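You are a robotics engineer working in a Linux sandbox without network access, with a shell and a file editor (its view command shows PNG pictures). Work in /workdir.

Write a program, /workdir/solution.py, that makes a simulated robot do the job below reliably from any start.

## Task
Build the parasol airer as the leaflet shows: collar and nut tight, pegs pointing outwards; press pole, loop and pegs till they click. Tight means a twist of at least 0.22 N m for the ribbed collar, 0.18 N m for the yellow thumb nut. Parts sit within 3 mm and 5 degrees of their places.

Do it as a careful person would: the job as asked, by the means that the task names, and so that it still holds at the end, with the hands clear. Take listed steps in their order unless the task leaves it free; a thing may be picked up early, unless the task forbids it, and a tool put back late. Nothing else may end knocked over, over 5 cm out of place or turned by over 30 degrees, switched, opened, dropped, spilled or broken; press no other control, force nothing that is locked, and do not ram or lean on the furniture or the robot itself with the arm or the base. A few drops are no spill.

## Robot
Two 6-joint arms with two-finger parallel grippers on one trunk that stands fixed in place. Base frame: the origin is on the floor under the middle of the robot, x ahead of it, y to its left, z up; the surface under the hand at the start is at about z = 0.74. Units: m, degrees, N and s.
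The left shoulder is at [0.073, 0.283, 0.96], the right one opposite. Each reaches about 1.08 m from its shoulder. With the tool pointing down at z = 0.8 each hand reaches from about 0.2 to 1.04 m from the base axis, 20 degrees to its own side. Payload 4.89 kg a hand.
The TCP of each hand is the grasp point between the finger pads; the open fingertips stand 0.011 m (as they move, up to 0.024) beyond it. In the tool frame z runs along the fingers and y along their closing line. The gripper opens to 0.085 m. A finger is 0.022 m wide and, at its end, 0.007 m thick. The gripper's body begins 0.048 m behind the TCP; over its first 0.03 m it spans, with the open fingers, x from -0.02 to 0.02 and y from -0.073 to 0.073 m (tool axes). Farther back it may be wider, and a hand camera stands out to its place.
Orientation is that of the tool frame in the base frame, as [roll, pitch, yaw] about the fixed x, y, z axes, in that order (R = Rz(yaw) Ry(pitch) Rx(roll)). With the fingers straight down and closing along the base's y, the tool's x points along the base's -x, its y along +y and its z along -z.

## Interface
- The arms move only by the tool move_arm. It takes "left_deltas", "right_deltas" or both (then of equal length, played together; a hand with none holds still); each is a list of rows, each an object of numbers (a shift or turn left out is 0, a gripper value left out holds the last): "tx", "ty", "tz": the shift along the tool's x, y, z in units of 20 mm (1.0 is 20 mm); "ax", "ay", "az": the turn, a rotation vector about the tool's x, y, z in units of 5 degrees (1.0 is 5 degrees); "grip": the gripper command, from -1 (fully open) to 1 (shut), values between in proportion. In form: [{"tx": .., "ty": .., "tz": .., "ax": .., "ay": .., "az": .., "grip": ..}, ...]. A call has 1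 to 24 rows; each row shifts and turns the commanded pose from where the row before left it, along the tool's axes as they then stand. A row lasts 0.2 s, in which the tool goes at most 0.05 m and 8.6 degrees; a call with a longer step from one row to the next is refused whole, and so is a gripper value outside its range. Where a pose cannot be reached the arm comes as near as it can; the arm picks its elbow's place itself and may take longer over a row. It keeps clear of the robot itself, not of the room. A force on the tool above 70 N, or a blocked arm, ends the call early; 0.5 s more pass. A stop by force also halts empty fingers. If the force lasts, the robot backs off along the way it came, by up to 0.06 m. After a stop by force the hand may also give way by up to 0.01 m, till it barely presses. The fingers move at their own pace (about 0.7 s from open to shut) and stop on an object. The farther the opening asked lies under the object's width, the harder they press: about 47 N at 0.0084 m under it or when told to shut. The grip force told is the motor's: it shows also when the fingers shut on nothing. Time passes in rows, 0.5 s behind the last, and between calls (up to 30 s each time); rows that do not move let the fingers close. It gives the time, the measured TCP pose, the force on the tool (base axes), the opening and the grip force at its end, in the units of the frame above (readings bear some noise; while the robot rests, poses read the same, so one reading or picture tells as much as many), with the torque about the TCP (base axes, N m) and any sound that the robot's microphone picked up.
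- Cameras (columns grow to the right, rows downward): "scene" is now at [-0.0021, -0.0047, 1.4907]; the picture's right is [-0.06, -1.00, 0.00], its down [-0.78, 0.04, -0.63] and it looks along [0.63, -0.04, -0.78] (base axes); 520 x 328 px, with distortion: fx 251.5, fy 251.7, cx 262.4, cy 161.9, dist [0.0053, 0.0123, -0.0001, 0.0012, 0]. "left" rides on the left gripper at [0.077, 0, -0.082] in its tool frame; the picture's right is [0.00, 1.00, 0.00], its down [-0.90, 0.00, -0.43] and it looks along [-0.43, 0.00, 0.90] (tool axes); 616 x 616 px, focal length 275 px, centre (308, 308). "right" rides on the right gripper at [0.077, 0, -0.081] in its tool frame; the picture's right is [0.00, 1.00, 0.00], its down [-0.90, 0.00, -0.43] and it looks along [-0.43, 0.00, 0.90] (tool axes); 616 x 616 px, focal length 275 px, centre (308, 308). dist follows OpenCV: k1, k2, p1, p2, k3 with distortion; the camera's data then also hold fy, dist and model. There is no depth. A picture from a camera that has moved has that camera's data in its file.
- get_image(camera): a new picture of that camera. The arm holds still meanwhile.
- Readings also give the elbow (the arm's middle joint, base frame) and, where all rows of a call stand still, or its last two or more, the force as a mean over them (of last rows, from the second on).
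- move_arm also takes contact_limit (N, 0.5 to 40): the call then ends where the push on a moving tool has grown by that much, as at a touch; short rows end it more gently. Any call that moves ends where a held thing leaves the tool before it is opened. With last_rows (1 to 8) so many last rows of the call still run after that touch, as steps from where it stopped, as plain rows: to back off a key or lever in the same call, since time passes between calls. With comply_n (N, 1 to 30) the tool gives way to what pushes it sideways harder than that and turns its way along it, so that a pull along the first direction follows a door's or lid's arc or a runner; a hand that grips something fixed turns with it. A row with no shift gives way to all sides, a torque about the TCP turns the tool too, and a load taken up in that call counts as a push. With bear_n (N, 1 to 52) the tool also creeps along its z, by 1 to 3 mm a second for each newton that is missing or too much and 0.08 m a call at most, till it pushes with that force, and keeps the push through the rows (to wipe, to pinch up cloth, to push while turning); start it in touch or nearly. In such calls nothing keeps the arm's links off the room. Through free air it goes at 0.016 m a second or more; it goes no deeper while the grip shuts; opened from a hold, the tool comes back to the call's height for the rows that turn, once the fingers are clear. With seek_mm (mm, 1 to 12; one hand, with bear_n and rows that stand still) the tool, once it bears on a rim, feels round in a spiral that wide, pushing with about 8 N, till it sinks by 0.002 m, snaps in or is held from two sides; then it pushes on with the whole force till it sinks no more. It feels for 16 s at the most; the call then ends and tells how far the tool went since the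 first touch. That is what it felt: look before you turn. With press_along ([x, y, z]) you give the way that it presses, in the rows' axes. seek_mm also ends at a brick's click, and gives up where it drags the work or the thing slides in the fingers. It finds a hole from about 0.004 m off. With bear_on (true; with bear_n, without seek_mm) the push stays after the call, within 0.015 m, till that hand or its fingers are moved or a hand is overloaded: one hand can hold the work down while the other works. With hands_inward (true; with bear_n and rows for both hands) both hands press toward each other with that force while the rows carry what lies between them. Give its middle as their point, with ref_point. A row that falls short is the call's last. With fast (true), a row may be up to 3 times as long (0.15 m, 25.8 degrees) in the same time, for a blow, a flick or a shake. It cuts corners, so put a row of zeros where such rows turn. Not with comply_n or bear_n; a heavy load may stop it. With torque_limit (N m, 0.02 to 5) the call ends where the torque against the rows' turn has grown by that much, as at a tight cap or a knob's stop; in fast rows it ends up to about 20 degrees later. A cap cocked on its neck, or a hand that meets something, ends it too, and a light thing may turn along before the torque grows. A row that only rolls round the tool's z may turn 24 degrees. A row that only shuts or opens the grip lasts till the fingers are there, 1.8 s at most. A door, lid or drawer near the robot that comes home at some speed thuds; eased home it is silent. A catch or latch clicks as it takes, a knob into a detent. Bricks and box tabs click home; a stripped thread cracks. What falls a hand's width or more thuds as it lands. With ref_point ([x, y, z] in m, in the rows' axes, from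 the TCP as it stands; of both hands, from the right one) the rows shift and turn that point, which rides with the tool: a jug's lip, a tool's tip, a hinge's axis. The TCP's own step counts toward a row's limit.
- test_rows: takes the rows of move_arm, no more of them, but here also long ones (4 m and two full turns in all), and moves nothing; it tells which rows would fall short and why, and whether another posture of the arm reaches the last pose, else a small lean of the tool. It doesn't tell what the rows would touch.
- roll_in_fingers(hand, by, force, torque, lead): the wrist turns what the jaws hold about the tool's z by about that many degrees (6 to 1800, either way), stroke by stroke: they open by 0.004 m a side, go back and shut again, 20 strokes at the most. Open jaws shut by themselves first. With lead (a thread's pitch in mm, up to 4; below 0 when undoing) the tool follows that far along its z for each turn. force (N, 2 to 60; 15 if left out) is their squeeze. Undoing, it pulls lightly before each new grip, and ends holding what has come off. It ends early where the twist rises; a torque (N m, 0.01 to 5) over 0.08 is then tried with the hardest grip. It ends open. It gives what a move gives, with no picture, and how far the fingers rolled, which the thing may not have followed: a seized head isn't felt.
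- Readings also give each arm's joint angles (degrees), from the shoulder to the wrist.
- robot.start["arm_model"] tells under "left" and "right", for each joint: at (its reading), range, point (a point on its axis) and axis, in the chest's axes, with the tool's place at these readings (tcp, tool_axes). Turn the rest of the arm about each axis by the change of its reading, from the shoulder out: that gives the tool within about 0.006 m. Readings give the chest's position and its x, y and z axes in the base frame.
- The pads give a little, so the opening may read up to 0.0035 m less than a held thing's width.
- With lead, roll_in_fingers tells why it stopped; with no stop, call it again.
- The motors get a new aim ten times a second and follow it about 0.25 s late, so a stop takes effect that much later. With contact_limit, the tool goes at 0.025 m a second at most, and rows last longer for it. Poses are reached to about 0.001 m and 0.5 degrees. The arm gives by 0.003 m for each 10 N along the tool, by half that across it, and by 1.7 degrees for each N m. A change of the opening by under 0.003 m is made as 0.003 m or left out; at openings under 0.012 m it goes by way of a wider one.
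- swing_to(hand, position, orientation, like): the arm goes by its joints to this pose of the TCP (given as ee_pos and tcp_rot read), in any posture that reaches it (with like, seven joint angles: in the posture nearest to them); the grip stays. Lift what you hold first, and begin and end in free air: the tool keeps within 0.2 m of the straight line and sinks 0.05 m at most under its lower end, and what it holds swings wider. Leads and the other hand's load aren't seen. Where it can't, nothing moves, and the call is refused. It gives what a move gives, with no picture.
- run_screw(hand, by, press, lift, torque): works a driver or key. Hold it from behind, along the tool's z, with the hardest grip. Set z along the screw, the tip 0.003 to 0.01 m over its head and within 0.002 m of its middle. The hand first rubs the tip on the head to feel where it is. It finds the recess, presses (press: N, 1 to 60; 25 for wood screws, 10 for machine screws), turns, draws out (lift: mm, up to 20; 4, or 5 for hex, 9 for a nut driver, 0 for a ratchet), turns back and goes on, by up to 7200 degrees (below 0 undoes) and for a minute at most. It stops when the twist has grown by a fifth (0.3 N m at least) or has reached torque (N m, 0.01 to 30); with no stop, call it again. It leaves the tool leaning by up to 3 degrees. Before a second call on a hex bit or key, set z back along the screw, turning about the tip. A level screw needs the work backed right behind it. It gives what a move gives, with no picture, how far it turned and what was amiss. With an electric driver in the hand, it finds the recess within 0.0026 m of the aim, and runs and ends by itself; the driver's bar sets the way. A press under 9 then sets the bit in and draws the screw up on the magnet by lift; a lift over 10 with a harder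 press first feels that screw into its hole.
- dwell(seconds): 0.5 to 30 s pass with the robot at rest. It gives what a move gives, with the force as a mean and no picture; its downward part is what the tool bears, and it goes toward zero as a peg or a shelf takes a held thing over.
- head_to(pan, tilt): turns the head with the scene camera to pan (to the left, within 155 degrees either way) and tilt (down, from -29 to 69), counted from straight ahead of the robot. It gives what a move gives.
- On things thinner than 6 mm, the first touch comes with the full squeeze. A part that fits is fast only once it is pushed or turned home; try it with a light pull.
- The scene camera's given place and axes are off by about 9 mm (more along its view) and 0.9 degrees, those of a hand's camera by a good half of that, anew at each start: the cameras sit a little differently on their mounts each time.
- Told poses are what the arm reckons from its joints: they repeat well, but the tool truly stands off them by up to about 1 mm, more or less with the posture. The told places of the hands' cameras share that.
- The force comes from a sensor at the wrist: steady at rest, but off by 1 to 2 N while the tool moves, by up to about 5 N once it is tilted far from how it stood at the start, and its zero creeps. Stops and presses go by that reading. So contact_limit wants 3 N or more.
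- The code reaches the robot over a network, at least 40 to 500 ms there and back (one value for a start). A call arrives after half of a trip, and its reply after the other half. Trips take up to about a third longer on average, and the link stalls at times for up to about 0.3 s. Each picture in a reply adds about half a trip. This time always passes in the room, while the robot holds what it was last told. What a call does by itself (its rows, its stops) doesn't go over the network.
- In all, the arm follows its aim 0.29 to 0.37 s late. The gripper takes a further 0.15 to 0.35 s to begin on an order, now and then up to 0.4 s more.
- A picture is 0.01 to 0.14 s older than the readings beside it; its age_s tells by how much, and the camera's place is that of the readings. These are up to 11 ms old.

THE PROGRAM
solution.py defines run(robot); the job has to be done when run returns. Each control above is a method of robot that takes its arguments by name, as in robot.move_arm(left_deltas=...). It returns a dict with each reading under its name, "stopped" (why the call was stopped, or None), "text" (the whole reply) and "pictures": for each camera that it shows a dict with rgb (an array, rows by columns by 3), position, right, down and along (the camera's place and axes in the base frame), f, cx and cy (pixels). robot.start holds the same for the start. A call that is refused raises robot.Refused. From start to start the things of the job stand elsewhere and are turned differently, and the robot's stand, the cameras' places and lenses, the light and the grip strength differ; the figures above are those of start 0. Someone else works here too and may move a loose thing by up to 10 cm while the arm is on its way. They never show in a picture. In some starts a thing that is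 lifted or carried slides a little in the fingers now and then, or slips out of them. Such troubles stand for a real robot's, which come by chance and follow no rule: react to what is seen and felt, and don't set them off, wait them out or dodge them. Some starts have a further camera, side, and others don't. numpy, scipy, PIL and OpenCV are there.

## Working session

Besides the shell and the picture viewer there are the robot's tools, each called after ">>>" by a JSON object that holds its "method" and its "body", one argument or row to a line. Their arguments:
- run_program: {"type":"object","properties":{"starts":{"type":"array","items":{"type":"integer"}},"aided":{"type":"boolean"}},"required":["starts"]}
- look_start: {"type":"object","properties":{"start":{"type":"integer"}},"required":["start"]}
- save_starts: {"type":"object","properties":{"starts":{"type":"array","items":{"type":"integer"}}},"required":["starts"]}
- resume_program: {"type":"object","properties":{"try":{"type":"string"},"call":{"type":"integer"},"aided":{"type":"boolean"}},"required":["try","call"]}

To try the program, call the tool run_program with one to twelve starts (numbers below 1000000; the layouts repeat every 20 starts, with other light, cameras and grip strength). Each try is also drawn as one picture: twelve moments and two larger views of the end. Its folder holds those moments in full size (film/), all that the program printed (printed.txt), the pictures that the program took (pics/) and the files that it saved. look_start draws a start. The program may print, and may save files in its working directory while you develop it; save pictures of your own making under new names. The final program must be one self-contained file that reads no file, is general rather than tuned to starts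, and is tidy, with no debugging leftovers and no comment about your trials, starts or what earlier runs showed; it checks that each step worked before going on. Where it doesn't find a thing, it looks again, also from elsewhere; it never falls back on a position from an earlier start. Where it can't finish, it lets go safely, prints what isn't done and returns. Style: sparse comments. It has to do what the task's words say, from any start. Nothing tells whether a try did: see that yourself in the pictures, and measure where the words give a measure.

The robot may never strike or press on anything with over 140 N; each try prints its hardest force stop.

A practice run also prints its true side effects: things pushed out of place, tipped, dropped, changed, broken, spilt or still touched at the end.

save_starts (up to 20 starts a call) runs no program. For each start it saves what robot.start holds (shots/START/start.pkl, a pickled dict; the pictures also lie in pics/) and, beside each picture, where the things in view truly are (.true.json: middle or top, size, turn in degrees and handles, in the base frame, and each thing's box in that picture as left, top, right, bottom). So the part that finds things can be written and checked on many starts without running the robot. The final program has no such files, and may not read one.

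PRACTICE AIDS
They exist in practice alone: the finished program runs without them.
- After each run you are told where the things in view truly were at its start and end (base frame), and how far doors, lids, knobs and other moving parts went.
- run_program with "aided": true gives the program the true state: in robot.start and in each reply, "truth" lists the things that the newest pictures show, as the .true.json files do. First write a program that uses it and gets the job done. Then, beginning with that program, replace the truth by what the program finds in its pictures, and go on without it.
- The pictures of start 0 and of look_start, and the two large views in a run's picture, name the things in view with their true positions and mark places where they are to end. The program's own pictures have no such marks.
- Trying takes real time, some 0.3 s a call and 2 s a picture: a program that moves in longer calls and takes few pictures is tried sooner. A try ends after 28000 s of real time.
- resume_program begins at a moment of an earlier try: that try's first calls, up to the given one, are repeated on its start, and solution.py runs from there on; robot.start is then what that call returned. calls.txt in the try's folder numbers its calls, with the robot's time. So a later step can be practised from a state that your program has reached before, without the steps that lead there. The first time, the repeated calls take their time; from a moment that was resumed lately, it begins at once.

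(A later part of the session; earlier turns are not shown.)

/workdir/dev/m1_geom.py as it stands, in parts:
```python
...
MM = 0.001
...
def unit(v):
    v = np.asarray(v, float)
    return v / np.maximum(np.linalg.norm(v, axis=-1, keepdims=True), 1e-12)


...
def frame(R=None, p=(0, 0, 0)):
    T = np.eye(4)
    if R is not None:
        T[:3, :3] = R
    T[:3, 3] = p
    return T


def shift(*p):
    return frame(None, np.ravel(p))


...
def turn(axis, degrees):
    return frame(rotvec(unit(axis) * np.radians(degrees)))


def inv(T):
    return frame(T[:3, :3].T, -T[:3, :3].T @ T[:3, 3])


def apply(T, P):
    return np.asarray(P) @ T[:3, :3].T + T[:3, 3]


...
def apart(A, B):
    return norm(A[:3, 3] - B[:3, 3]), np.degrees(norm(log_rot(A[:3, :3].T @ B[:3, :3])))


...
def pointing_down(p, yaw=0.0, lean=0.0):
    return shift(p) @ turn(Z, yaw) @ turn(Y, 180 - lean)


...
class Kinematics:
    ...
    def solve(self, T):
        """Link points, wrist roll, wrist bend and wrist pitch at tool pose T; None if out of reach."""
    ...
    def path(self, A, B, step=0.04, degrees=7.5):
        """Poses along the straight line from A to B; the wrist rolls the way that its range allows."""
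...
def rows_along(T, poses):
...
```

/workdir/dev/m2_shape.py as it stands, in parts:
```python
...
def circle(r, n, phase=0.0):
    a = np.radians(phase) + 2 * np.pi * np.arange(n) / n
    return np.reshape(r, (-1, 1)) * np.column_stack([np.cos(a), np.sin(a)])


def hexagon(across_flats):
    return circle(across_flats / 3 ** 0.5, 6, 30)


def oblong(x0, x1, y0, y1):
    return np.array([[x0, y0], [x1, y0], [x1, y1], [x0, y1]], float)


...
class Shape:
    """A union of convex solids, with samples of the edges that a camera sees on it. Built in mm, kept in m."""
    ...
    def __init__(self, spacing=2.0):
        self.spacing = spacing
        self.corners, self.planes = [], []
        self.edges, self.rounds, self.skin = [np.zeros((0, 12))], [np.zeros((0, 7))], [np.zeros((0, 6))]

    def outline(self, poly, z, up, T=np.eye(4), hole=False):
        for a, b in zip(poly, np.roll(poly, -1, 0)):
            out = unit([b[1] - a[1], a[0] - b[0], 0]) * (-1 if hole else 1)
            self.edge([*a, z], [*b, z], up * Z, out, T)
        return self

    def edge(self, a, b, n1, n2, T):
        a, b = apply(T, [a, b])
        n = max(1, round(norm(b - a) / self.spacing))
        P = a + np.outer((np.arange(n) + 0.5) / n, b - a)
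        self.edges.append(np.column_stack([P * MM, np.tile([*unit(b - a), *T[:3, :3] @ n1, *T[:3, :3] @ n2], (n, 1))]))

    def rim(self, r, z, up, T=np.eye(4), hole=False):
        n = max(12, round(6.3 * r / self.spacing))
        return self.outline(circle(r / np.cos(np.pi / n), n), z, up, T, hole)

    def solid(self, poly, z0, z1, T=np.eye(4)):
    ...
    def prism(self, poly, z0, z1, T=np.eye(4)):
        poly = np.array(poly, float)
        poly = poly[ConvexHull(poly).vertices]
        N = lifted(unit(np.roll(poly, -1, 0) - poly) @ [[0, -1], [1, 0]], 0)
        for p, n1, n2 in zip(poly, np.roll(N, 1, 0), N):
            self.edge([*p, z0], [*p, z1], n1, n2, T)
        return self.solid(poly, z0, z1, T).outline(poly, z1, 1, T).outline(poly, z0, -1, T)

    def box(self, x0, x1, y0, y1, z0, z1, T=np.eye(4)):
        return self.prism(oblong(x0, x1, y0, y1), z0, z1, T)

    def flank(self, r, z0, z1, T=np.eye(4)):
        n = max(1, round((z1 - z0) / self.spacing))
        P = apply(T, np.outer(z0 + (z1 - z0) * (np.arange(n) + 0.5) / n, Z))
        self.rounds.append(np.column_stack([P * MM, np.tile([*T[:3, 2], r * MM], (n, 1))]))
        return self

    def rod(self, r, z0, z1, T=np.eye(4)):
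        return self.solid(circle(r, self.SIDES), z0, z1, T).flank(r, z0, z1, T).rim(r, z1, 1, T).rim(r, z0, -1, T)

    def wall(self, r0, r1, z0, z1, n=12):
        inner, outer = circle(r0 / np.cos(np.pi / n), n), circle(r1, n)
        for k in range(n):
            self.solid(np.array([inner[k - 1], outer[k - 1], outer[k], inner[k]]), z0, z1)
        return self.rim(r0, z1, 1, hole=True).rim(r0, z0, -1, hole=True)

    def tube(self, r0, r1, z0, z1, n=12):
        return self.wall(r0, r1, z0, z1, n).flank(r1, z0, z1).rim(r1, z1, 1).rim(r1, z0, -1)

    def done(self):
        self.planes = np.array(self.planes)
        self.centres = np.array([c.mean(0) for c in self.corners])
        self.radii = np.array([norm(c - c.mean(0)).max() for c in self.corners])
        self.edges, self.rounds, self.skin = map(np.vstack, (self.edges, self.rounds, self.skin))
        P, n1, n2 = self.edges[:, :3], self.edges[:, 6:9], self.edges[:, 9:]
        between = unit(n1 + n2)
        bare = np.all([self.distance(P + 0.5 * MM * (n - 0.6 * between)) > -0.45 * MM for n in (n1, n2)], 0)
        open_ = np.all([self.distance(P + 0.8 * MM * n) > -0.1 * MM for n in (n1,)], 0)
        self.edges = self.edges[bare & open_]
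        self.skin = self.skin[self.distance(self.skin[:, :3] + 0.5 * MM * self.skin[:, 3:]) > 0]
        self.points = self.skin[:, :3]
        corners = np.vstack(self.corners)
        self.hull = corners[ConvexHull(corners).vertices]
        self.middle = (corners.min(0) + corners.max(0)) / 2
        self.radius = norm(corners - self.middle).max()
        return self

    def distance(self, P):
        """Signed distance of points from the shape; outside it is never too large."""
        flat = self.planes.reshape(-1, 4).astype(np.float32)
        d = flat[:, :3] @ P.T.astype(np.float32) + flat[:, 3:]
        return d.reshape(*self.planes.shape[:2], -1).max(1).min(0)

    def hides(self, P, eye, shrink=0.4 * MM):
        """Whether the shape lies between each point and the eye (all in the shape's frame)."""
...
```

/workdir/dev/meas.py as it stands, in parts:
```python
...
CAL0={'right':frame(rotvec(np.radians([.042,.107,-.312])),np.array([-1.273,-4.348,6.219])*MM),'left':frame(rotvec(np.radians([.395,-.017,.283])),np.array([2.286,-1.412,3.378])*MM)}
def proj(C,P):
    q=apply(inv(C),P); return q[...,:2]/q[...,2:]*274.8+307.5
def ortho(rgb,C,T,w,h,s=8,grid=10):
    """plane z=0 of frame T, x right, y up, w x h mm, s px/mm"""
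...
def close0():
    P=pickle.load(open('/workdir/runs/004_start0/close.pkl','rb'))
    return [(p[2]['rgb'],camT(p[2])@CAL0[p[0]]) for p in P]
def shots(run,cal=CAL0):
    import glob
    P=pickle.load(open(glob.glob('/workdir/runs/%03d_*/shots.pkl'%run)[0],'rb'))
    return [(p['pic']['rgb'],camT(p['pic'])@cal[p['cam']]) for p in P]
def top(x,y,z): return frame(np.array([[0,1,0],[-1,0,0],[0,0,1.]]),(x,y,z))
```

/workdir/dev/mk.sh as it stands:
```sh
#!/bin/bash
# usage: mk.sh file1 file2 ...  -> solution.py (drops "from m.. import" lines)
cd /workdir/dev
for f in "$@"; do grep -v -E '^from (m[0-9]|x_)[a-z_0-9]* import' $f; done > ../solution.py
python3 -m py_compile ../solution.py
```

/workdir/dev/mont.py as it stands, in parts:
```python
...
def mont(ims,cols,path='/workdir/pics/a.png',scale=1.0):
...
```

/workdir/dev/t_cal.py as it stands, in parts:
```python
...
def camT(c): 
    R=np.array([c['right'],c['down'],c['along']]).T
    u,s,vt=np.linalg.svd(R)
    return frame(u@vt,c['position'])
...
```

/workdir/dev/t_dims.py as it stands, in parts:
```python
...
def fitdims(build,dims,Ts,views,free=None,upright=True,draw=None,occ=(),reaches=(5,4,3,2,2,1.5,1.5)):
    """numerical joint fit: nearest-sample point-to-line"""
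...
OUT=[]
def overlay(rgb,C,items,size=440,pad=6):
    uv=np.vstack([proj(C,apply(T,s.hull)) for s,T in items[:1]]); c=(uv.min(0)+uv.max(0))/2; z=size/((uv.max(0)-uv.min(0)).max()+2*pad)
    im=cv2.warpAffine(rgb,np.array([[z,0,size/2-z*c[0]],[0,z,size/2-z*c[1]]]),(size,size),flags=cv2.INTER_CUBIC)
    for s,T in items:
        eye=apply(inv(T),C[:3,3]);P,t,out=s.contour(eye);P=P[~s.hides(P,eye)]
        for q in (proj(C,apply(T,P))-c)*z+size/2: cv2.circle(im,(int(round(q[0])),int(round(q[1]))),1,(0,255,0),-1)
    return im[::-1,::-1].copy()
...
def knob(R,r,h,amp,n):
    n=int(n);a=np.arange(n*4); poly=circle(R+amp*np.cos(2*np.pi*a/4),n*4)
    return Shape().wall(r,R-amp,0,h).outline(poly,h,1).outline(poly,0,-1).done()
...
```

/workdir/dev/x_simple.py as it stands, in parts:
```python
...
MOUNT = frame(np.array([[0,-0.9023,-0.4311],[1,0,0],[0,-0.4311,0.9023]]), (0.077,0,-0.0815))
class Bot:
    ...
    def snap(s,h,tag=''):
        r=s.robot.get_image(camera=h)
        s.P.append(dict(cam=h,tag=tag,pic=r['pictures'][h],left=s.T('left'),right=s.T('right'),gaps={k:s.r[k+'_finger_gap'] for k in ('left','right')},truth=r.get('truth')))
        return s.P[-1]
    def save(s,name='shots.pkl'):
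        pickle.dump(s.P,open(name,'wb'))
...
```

View /workdir/pics/a.png

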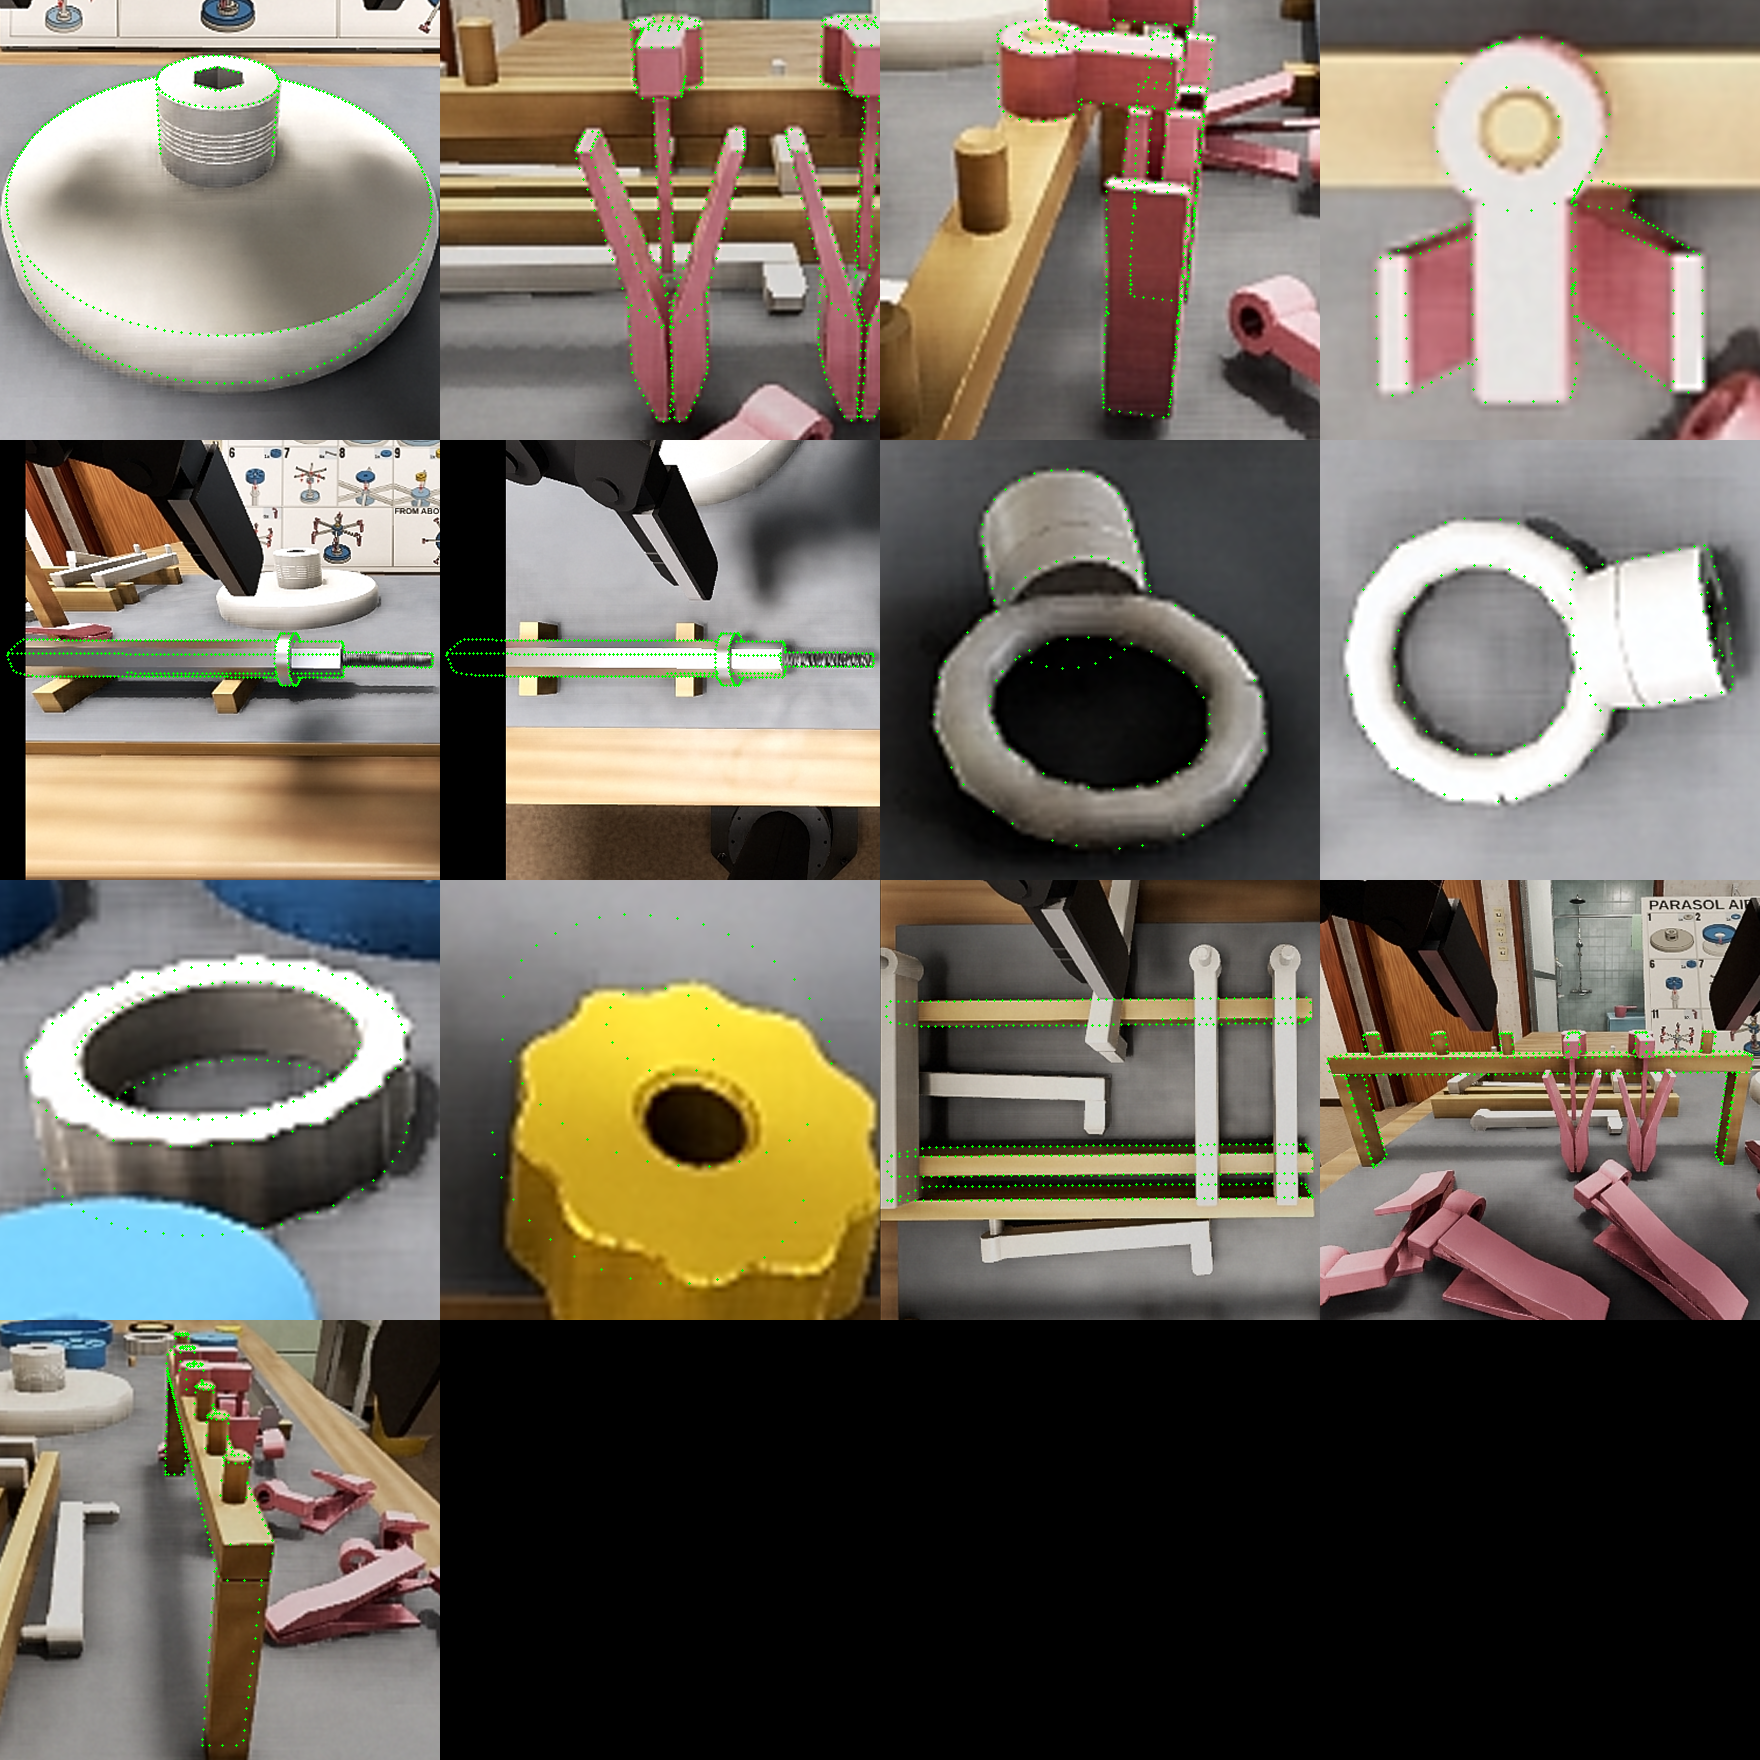

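```bash
cd /workdir/dev; cat > t_x.py <<'EOF'
from t_dims import *
S=shots(6);S5=shots(5);C0=close0()
at=lambda x,y,z,yaw=0: shift(x,y,z)@turn(Z,yaw)
def tri(obs):
    A=0;b=0
    for C,uv in obs:
        d=unit(C[:3,:3]@np.r_[(np.array(uv)-307.5)/274.8,1]);M=np.eye(3)-np.outer(d,d);A=A+M;b=b+M@C[:3,3]
    return np.linalg.solve(A,b)
obs=[]
for rgb,C in S[12:16]+C0[6:8]:
    h=cv2.cvtColor(rgb,cv2.COLOR_RGB2HSV);m=(abs(h[...,0].astype(int)-27)<5)&(h[...,1]>140)
    uv=proj(C,np.array([.44,-.37,.765]));yy,xx=np.nonzero(m);k=np.hypot(xx-uv[0],yy-uv[1])<50
    if k.sum()>100: obs.append((C,(xx[k].mean(),yy[k].mean())))
p=tri(obs);print(p)
def nut(R,r,h,amp): return knob(R,r,h,amp,9)
fitdims(nut,dict(R=14,r=3.8,h=14,amp=0.0),[at(p[0],p[1],p[2]-.008)],S[12:16]+C0[6:8],free='R r h'.split(),draw=(0,3),reaches=(8,6,4,3,2,2))
def rails(a0,a1,b0,b1,c0,c1,y0,y1,h): return Shape(4).box(a0,a1,y0,y1,0,h).box(b0,b1,y0,y1,0,h).box(c0,c1,y0,y1,0,h).done()
L=S[20:32]+C0[10:12]+S5[9:18]
fitdims(rails,dict(a0=-29.5,a1=-20,b0=-8.5,b1=1.5,c0=68,c1=78,y0=161,y1=371,h=19),[at(.6355,-.0405,.749)],L,draw=(7,),reaches=(3,2,2))
def gantry(x0,x1,y0,y1,z0,z1,p0,p1,q0,q1,r,top,f,d):
    s=Shape(4).box(x0,x1,y0,y1,z0,z1).box(x0,x1,p0,p1,0,z0).box(x0,x1,q0,q1,0,z0)
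    for k in range(6): s.rod(r,z1,top,shift((x0+x1)/2,f+d*k,0))
    return s.done()
fitdims(gantry,dict(x0=-105,x1=-93,y0=145,y1=383.5,z0=62,z1=71,p0=145,p1=153,q0=375.5,q1=383.5,r=2.8,top=83,f=169,d=38),[at(.6355,-.0405,.749)],L,draw=(2,),reaches=(4,3,2,2))
def board(x0,x1,y0,y1,t): return Shape(6).box(x0,x1,y0,y1,-t,0).done()
fitdims(board,dict(x0=-200,x1=110,y0=-375,y1=375,t=5),[at(.635,-.04,.749)],S5[:18]+C0[:12],reaches=(12,10,8,6,4,3,2,2))
def cradle(x0,x1,a0,a1,b0,b1,h): return Shape().box(x0,x1,a0,a1,0,h).box(x0,x1,b0,b1,0,h).done()
fitdims(cradle,dict(x0=-184,x1=-146,a0=-16,a1=-6,b0=65,b1=75,h=12),[at(.635,-.04,.749)],S[4:8]+C0[:5],reaches=(8,6,4,3,2,2),draw=(7,))
mont(OUT,5,scale=0.8)
mont([ortho(*S5[0],top(.6,-.2,.749),500,400,2,50),ortho(*S5[9],top(.6,.2,.749),400,400,2,50)],2,'../pics/b.png',scale=0.9)
EOF
python3 t_x.py; python3 -c "
from PIL import Image
a=Image.open('../pics/a.png');b=Image.open('../pics/b.png');W=Image.new('RGB',(1800,a.size[1]+b.size[1]));W.paste(a,(0,0));W.paste(b,(0,a.size[1]));W.save('../pics/a.png')"
```

```text
[ 0.44 -0.37  0.76]
nut {'R': 14.85, 'r': 4.23, 'h': 11.87} rms 0.41 320
   at [ 437.46 -371.65  750.46] [-0.  0.  0.]
rails {'a0': -30.29, 'a1': -20.28, 'b0': -8.36, 'b1': 1.59, 'c0': 68.47, 'c1': 78.36, 'y0': 161.19, 'y1': 370.82, 'h': 18.39} rms 0.28 6687
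   at [634.99 -39.76 749.21] [-0.   -0.   -0.07]
gantry {'x0': -104.87, 'x1': -92.95, 'y0': 144.85, 'y1': 383.74, 'z0': 61.7, 'z1': 71.14, 'p0': 145.02, 'p1': 152.51, 'q0': 375.81, 'q1': 383.28, 'r': 3.25, 'top': 83.27, 'f': 169.3, 'd': 37.93} rms 0.3 5334
   at [634.76 -40.38 749.08] [ 0.02 -0.01 -0.06]
board {'x0': -202.17, 'x1': 112.17, 'y0': -377.15, 'y1': 377.16, 't': 0.74} rms 0.31 1995
   at [633.12 -36.3  747.61] [ 0.01 -0.14 -0.06]
cradle {'x0': -184.36, 'x1': -145.64, 'a0': -15.0, 'a1': -6.3, 'b0': 64.77, 'b1': 74.53, 'h': 9.39} rms 0.37 366
   at [635.19 -39.95 750.46] [-0.    0.    0.06]
```

View /workdir/pics/a.png

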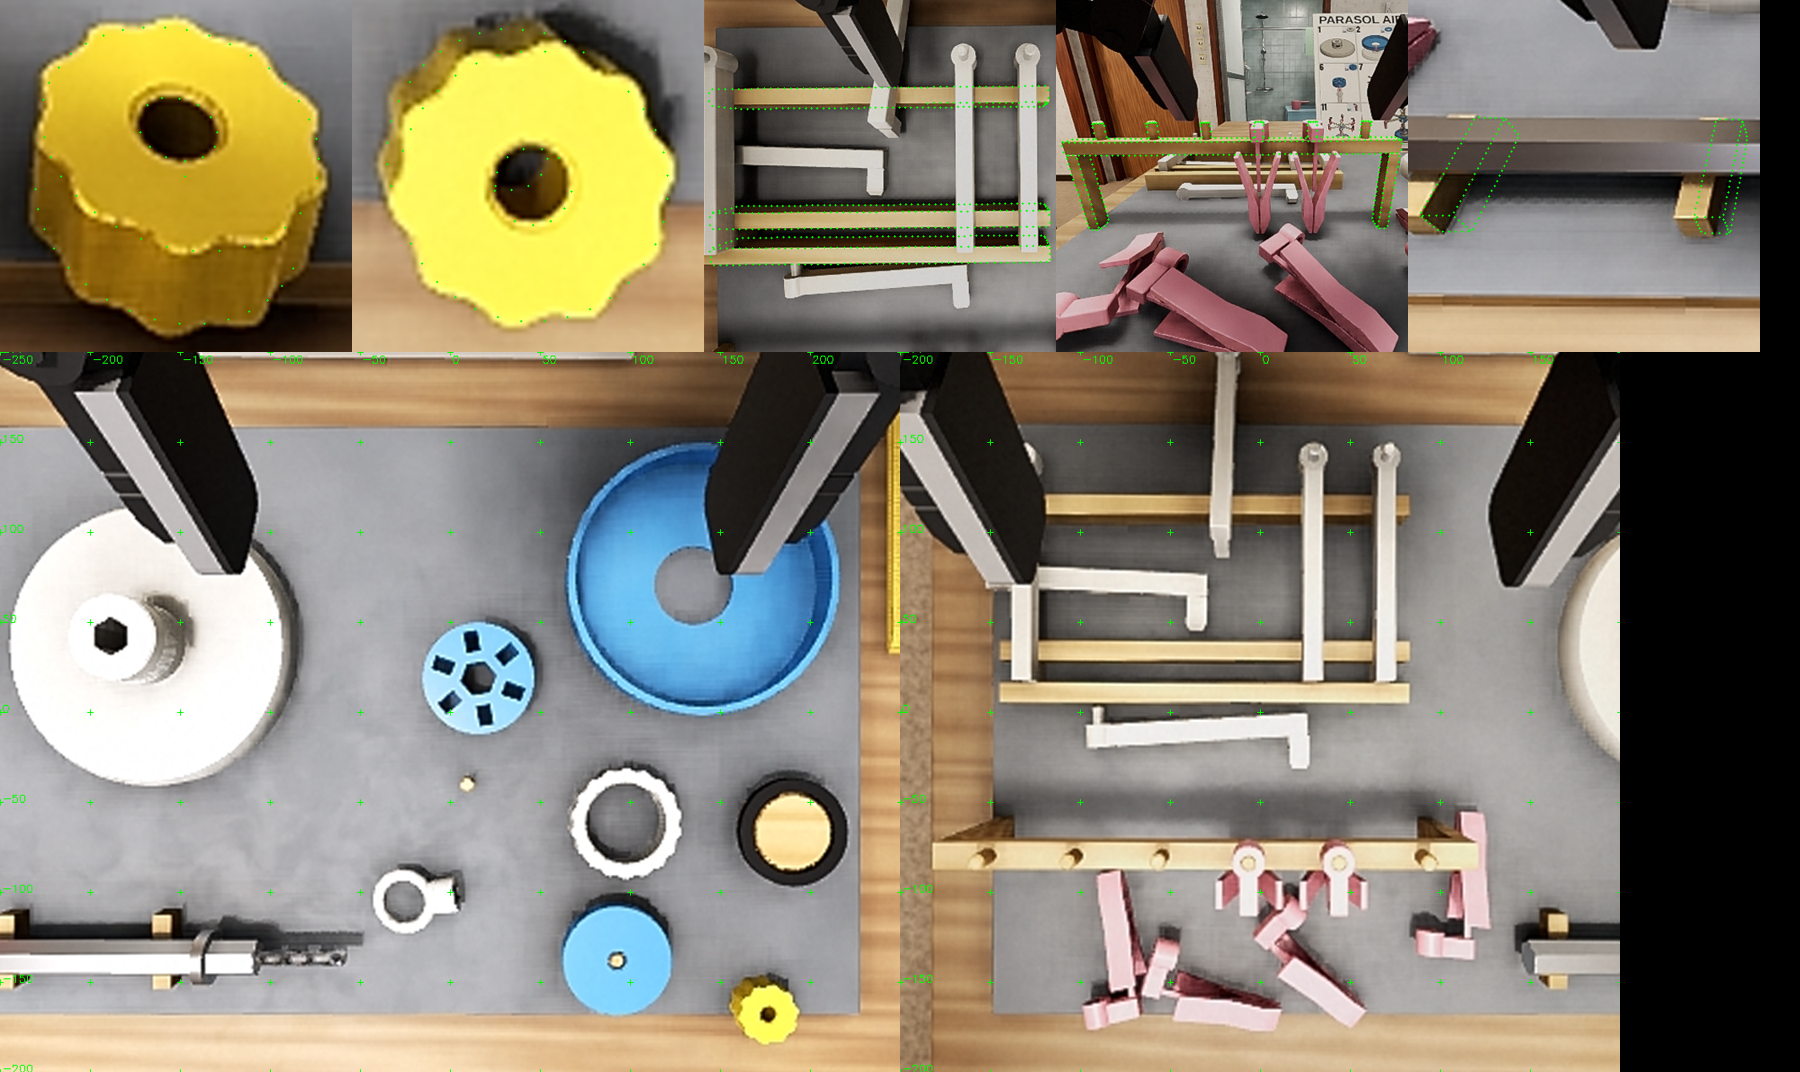

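```bash
cd /workdir/dev; python3 - <<'EOF'
s=open('m2_shape.py').read()
old=s[s.index("        between = unit(n1 + n2)"):s.index("        self.skin = self.skin[self.distance")]
new='''        bare = [self.distance(P + 0.6 * MM * a - 0.3 * MM * b) > 0 for a, b in ((n1, n2), (n2, n1))]
        drawn = self.distance(P + 0.6 * MM * n2 - 0.3 * MM * n1) < 0
        self.edges = self.edges[np.where(self.edges[:, 12] > 0, bare[0] | bare[1], bare[0] & bare[1]), :12]
'''
s=s.replace(old,new.replace("        drawn = self.distance(P + 0.6 * MM * n2 - 0.3 * MM * n1) < 0\n",""))
s=s.replace("self.edge([*a, z], [*b, z], up * Z, out, T)","self.edge([*a, z], [*b, z], up * Z, out, T, hole)")
s=s.replace("def edge(self, a, b, n1, n2, T):","def edge(self, a, b, n1, n2, T, hole=False):")
s=s.replace("*T[:3, :3] @ n2], (n, 1))]))","*T[:3, :3] @ n2, hole], (n, 1))]))")
s=s.replace("[np.zeros((0, 12))]","[np.zeros((0, 13))]").replace("self.edges[:, 6:9], self.edges[:, 9:]","self.edges[:, 6:9], self.edges[:, 9:12]")
s=s.replace("return self.outline(circle(r / np.cos(np.pi / n), n), z, up, T, hole)","return self.outline(circle(r / np.cos(np.pi / n), n), z, up, T, hole)")
open('m2_shape.py','w').write(s)
EOF
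cat > m3_parts.py <<'EOF'
from m2_shape import *


# ---------------------------------------------------------------- the kit (mm; z is up when a part is fitted)

SIDEWAYS = frame(np.column_stack([Y, Z, X]))


def knob(r_hole, r, height, spacing):
    return Shape(spacing).tube(r_hole, r, 0, height).done()


def make_hub():
    s = Shape(1.8).rod(28.7, 0, 21.5).outline(hexagon(16.6), 21.5, 1, hole=True).outline(hexagon(16.6), 0, -1, hole=True)
    for k in range(6):
        s.outline(oblong(13.8, 24.7, -3.8, 3.8), 21.5, 1, turn(Z, 60 * k), hole=True)
    return s.done()


def make_loop():
    s = Shape(1.5).rod(8.7, 0, 15).rim(4.6, 0, -1, hole=True)
    for k in range(16):
        T = shift(0, 0, 29.5) @ turn(Y, 22.5 * k) @ shift(14.4, 0, 0)
        s.solid(circle(2.9, 8), -3.2, 3.2, T).flank(2.9, -2.4, 2.4, T)
    return s.done()


def make_arm():
    tip = shift(108, 0, 0)
    s = Shape().box(-5, 108, -5, 5, 0, 11.5).rod(7, 0, 11.5, tip).rod(3, 11.5, 21, tip)
    return s.prism([(-5, 0), (5, 0), (5, -15.5), (3.6, -17), (-3.6, -17), (-5, -15.5)], -3.5, 3.5, turn(X, 90)).done()


def make_peg():
    s = Shape().rod(6.8, 0, 12).rim(3.2, 12, 1, hole=True).rim(3.2, 0, -1, hole=True)
    s.box(4, 22.5, -3.9, 3.9, 2.8, 12).box(18.8, 21.2, -1.2, 1.2, -33, 2.8)
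    for side in (1, -1):
        for leg in ([(15, -5.8), (12.4, -5.3), (0.5, -42), (7.2, -36)],
                    [(0.5, -42), (7.2, -36), (7.2, -52.4), (2.7, -63), (0.5, -63)]):
            s.prism(np.array(leg) * [side, 1], 13.7, 26.3, SIDEWAYS)
    return s.done()


def make_racks():
    """What is fixed on the board, about the middle of the foot."""
    s = Shape(3)
    for x in (-30.3, -8.4, 68.4):
        s.box(x, x + 10, 161, 371, 0, 18.8)
    s.box(-105, -93, 145, 383.5, 62, 71.3).box(-105, -93, 145, 153, 0, 62).box(-105, -93, 375.5, 383.5, 0, 62)
    for k in range(6):
        s.rod(2.9, 71.3, 83.3, shift(-99, 169 + 38 * k, 0))
    for y in (-15, 65):
        s.box(-184, -146, y, y + 10, 0, 12)
    s.rod(2.8, 0, 10, shift(-75, -168, 0))
    s.rod(24, 0, 10, shift(-100, -345, 0)).rod(20, 10, 14, shift(-100, -345, 0))
    s.rod(15, 0, 7.5, shift(-168, -250, 0)).rod(3.2, 7.5, 15, shift(-168, -250, 0))
    return s.done()


SHAPES = dict(
    foot=Shape(3).rod(71.2, 0, 18.6).rod(20.2, 18.6, 48).outline(hexagon(16.4), 48, 1, turn(Z, 30), hole=True).done(),
    dish=Shape(3).tube(67.6, 71.2, 0, 18, 24).wall(21.6, 68.5, 0, 2.5).done(),
    gasket=knob(21.6, 28.7, 4, 2),
    collar=knob(21.6, 28.7, 15.2, 2),
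    pole=Shape(2.5).prism(hexagon(16), 0, 160).rod(13.2, 130.3, 136.3).rod(3.6, 160, 205.3).done(),
    hub=make_hub(),
    arm=make_arm(),
    disc=Shape().rod(28.5, 0, 8.8).rim(4.5, 8.8, 1, hole=True).rim(4.5, 0, -1, hole=True).done(),
    nut=Shape(1.5).rod(14.3, 0, 14).rim(4, 14, 1, hole=True).rim(4, 0, -1, hole=True).done(),
    loop=make_loop(),
    peg=make_peg(),
    racks=make_racks(),
)
BOARD = (-203 * MM, 123 * MM, -387.5 * MM, 387.5 * MM)


# ---------------------------------------------------------------- the gripper

OPEN = 0.085
GRIPPERS = {}


def fingertip(gap):
    """How far the fingertips stand beyond the tool point at this opening."""
    return np.sqrt(0.0575 ** 2 - (0.037 - (0.0854 - gap) / 2) ** 2) - 0.033


def gripper(gap):
    key = round(gap / MM)
    if key not in GRIPPERS:
        g, tip = key / 2, fingertip(key * MM) / MM
        crank = np.arcsin(37 / 57.5) - np.arcsin((g - 5.7) / 57.5) - 0.13
        y, z = 30.6 + 31.8 * np.cos(crank), -83 + 31.8 * np.sin(crank)
        s = Shape(5)
        for side in (1, -1):
            for half, poly in ((11, oblong(g, g + 6.6, tip - 37.5, tip)),
                               (9.5, [(g + 6, tip - 5), (g + 11.5, tip - 6), (g + 13.5, tip - 38), (g + 6, tip - 38)]),
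                               (16, [(g + 1, tip - 38), (g + 14, tip - 37), (g + 28, tip - 47), (g + 28, tip - 55), (g, tip - 48)]),
                               (20, [(g, tip - 46), (g + 29, tip - 50), (y + 8, z + 3), (y + 5, z - 7), (6, -80)])):
                s.prism(np.array(poly) * [side, 1], -half, half, SIDEWAYS)
        s.prism([(-18, -48), (18, -48), (41, -80), (41, -104), (-41, -104), (-41, -80)], -20, 20, SIDEWAYS)
        s.rod(41, -170, -100).box(-62, -30, -22, 22, -130, -84)
        GRIPPERS[key] = s.done()
    return GRIPPERS[key]


CAMERA_HOUSING = Shape(6).box(35, 104, -23, 23, -125, -70).done()
EOF
cat > t_x.py <<'EOF'
import time;t=time.time()
from m3_parts import *
print(time.time()-t,{k:(len(s.planes),len(s.edges),len(s.points)) for k,s in SHAPES.items()})
from t_dims import *
P=pickle.load(open('../runs/005_start0/shots.pkl','rb'))
ims=[]
for p in P:
    if p['tag'].startswith('grip'):
        C=camT(p['pic'])@CAL0['right'];t=time.time();g=gripper(p['gaps']['left']);print(time.time()-t)
        ims.append(overlay(p['pic']['rgb'],C,[(g,p['left']),(CAMERA_HOUSING,p['left'])],size=560))
p=P[1];C=camT(p['pic'])@CAL0['right'];g=gripper(.085)
im=p['pic']['rgb'].copy();v,u=np.mgrid[0:616:4,0:616:4];R=apply(C,np.c_[(u.ravel()-307.5)/274.8,(v.ravel()-307.5)/274.8,np.ones(u.size)]*0.3)
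h=g.hides(apply(inv(p['right']),R),apply(inv(p['right']),C[:3,3]));im[v.ravel()[h],u.ravel()[h]]=(0,255,0)
ims[4]=im[56:,28:588]
mont([ims[k] for k in (0,2,3,4)],2,scale=1.2)
EOF
python3 t_x.py
```

```text
0.7754781246185303 {'foot': (2, 360, 4942), 'dish': (36, 674, 6212), 'gasket': (12, 316, 1216), 'collar': (12, 316, 2056), 'pole': (3, 492, 2064), 'hub': (1, 380, 2666), 'arm': (4, 339, 2115), 'disc': (1, 208, 1776), 'nut': (1, 154, 1210), 'loop': (17, 86, 2141), 'peg': (7, 518, 2029), 'racks': (19, 1946, 10517)}
0.0263516902923584
0.024094343185424805
0.024602890014648438
5.4836273193359375e-06
3.5762786865234375e-06
```

View /workdir/pics/a.png

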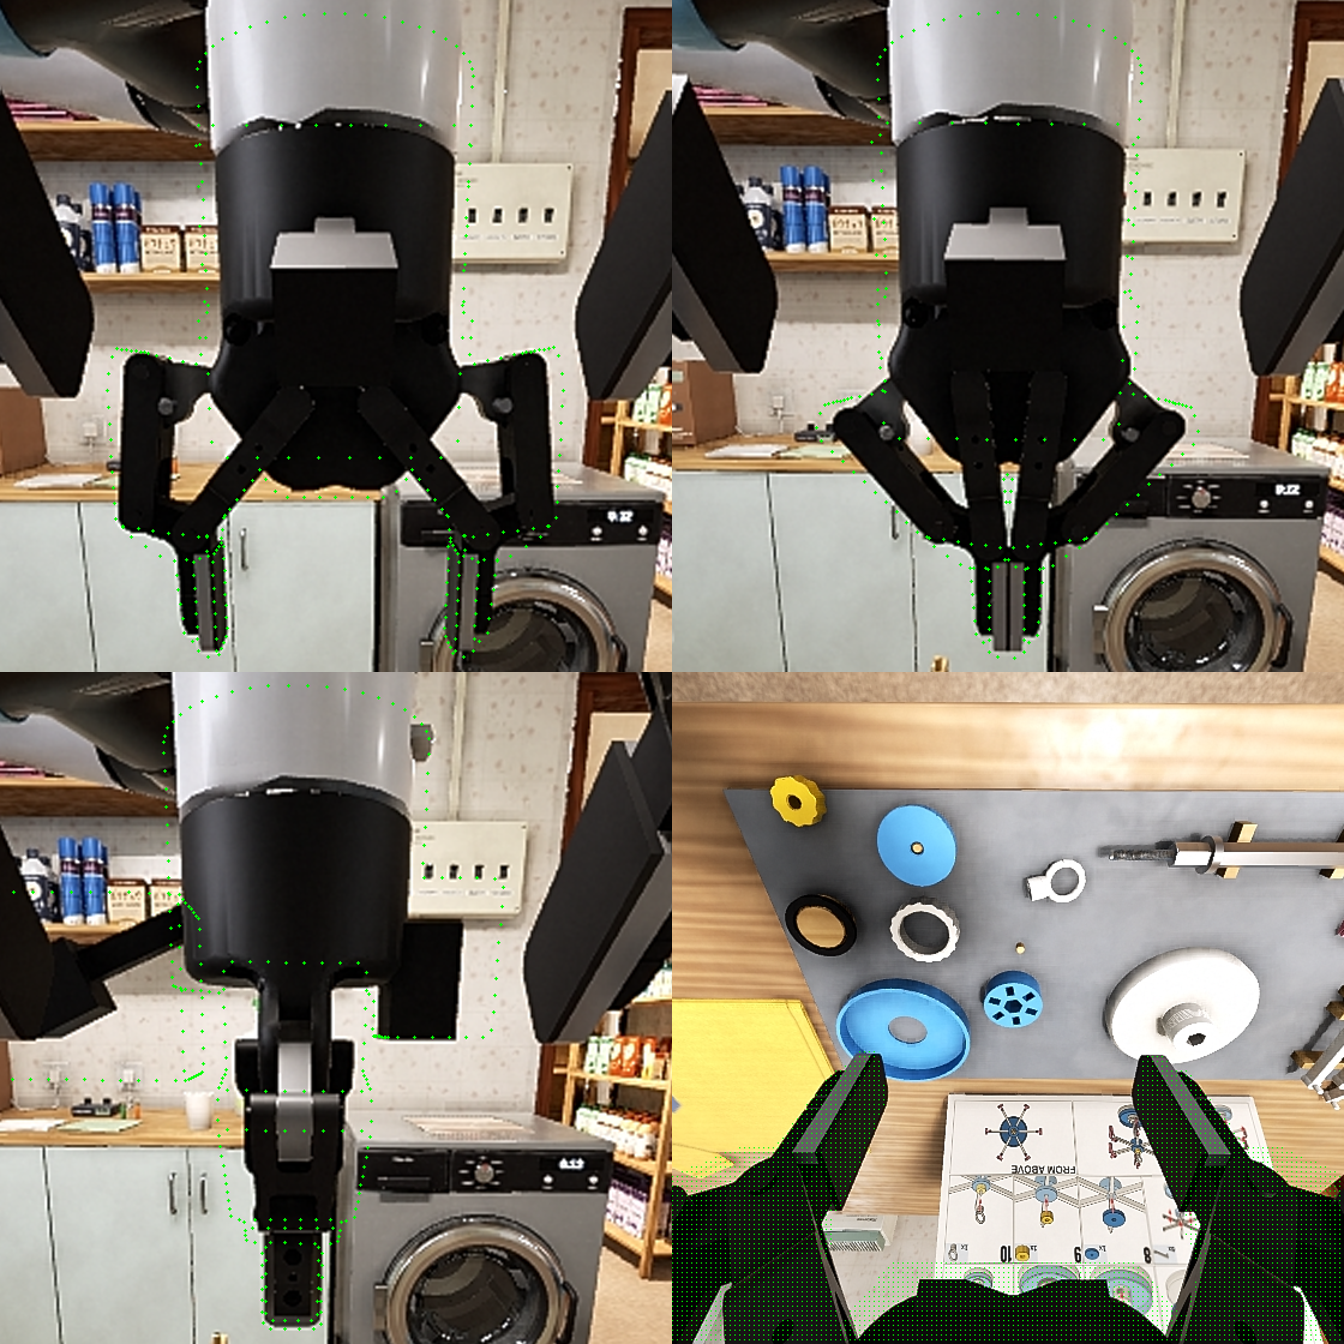

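```bash
cd /workdir/dev
cat > e3.py <<'EOF'
def run(robot):
    b=Bot(robot)
    g=[t for t in robot.start['truth'] if t['name']=='dish gasket'][0]['centre']
    O=np.array([g[0]+.1,g[1]+.345,.749])
    c={'right':O+[-.03,-.22,0],'left':O+[-.03,.24,0]}
    for yaw,obl,d in ((0,3,0.33),(-75,28,0.32),(-145,26,0.32),(0,30,0.32),(75,28,0.32),(145,26,0.32)):
        rows={}
        goal={}
        for h in c:
            T=pointing_down((0,0,0),yaw,obl-25.5+12); C=T@MOUNT
            goal[h]=shift(c[h]+d*apply(turn(Z,yaw)@turn(Y,-obl),Z)-C[:3,3])@T
        n=max(len(b.kin[h].path(b.T(h),goal[h],0.1,20)) for h in c)
        for h in c:
            fine=b.kin[h].path(b.T(h),goal[h],0.001,0.2)
            s=np.r_[np.arange(1,n+1)/n*0.97,1,1]
            rows[h+'_deltas']=rows_along(b.T(h),[fine[max(0,int(round(k*len(fine)))-1)] for k in s])
        t=b.r['t']; b.r=robot.move_arm(fast=True,**rows)
        print(n,round(b.r['t']-t,1),b.r['stopped'],[np.round(apart(b.T(h),goal[h]),4) for h in c])
        for h in c: b.snap(h,'cal')
    b.P[0]['origin']=O
    b.save()
EOF
./mk.sh m1_geom.py x_simple.py e3.py
```

```text
(no output)
```

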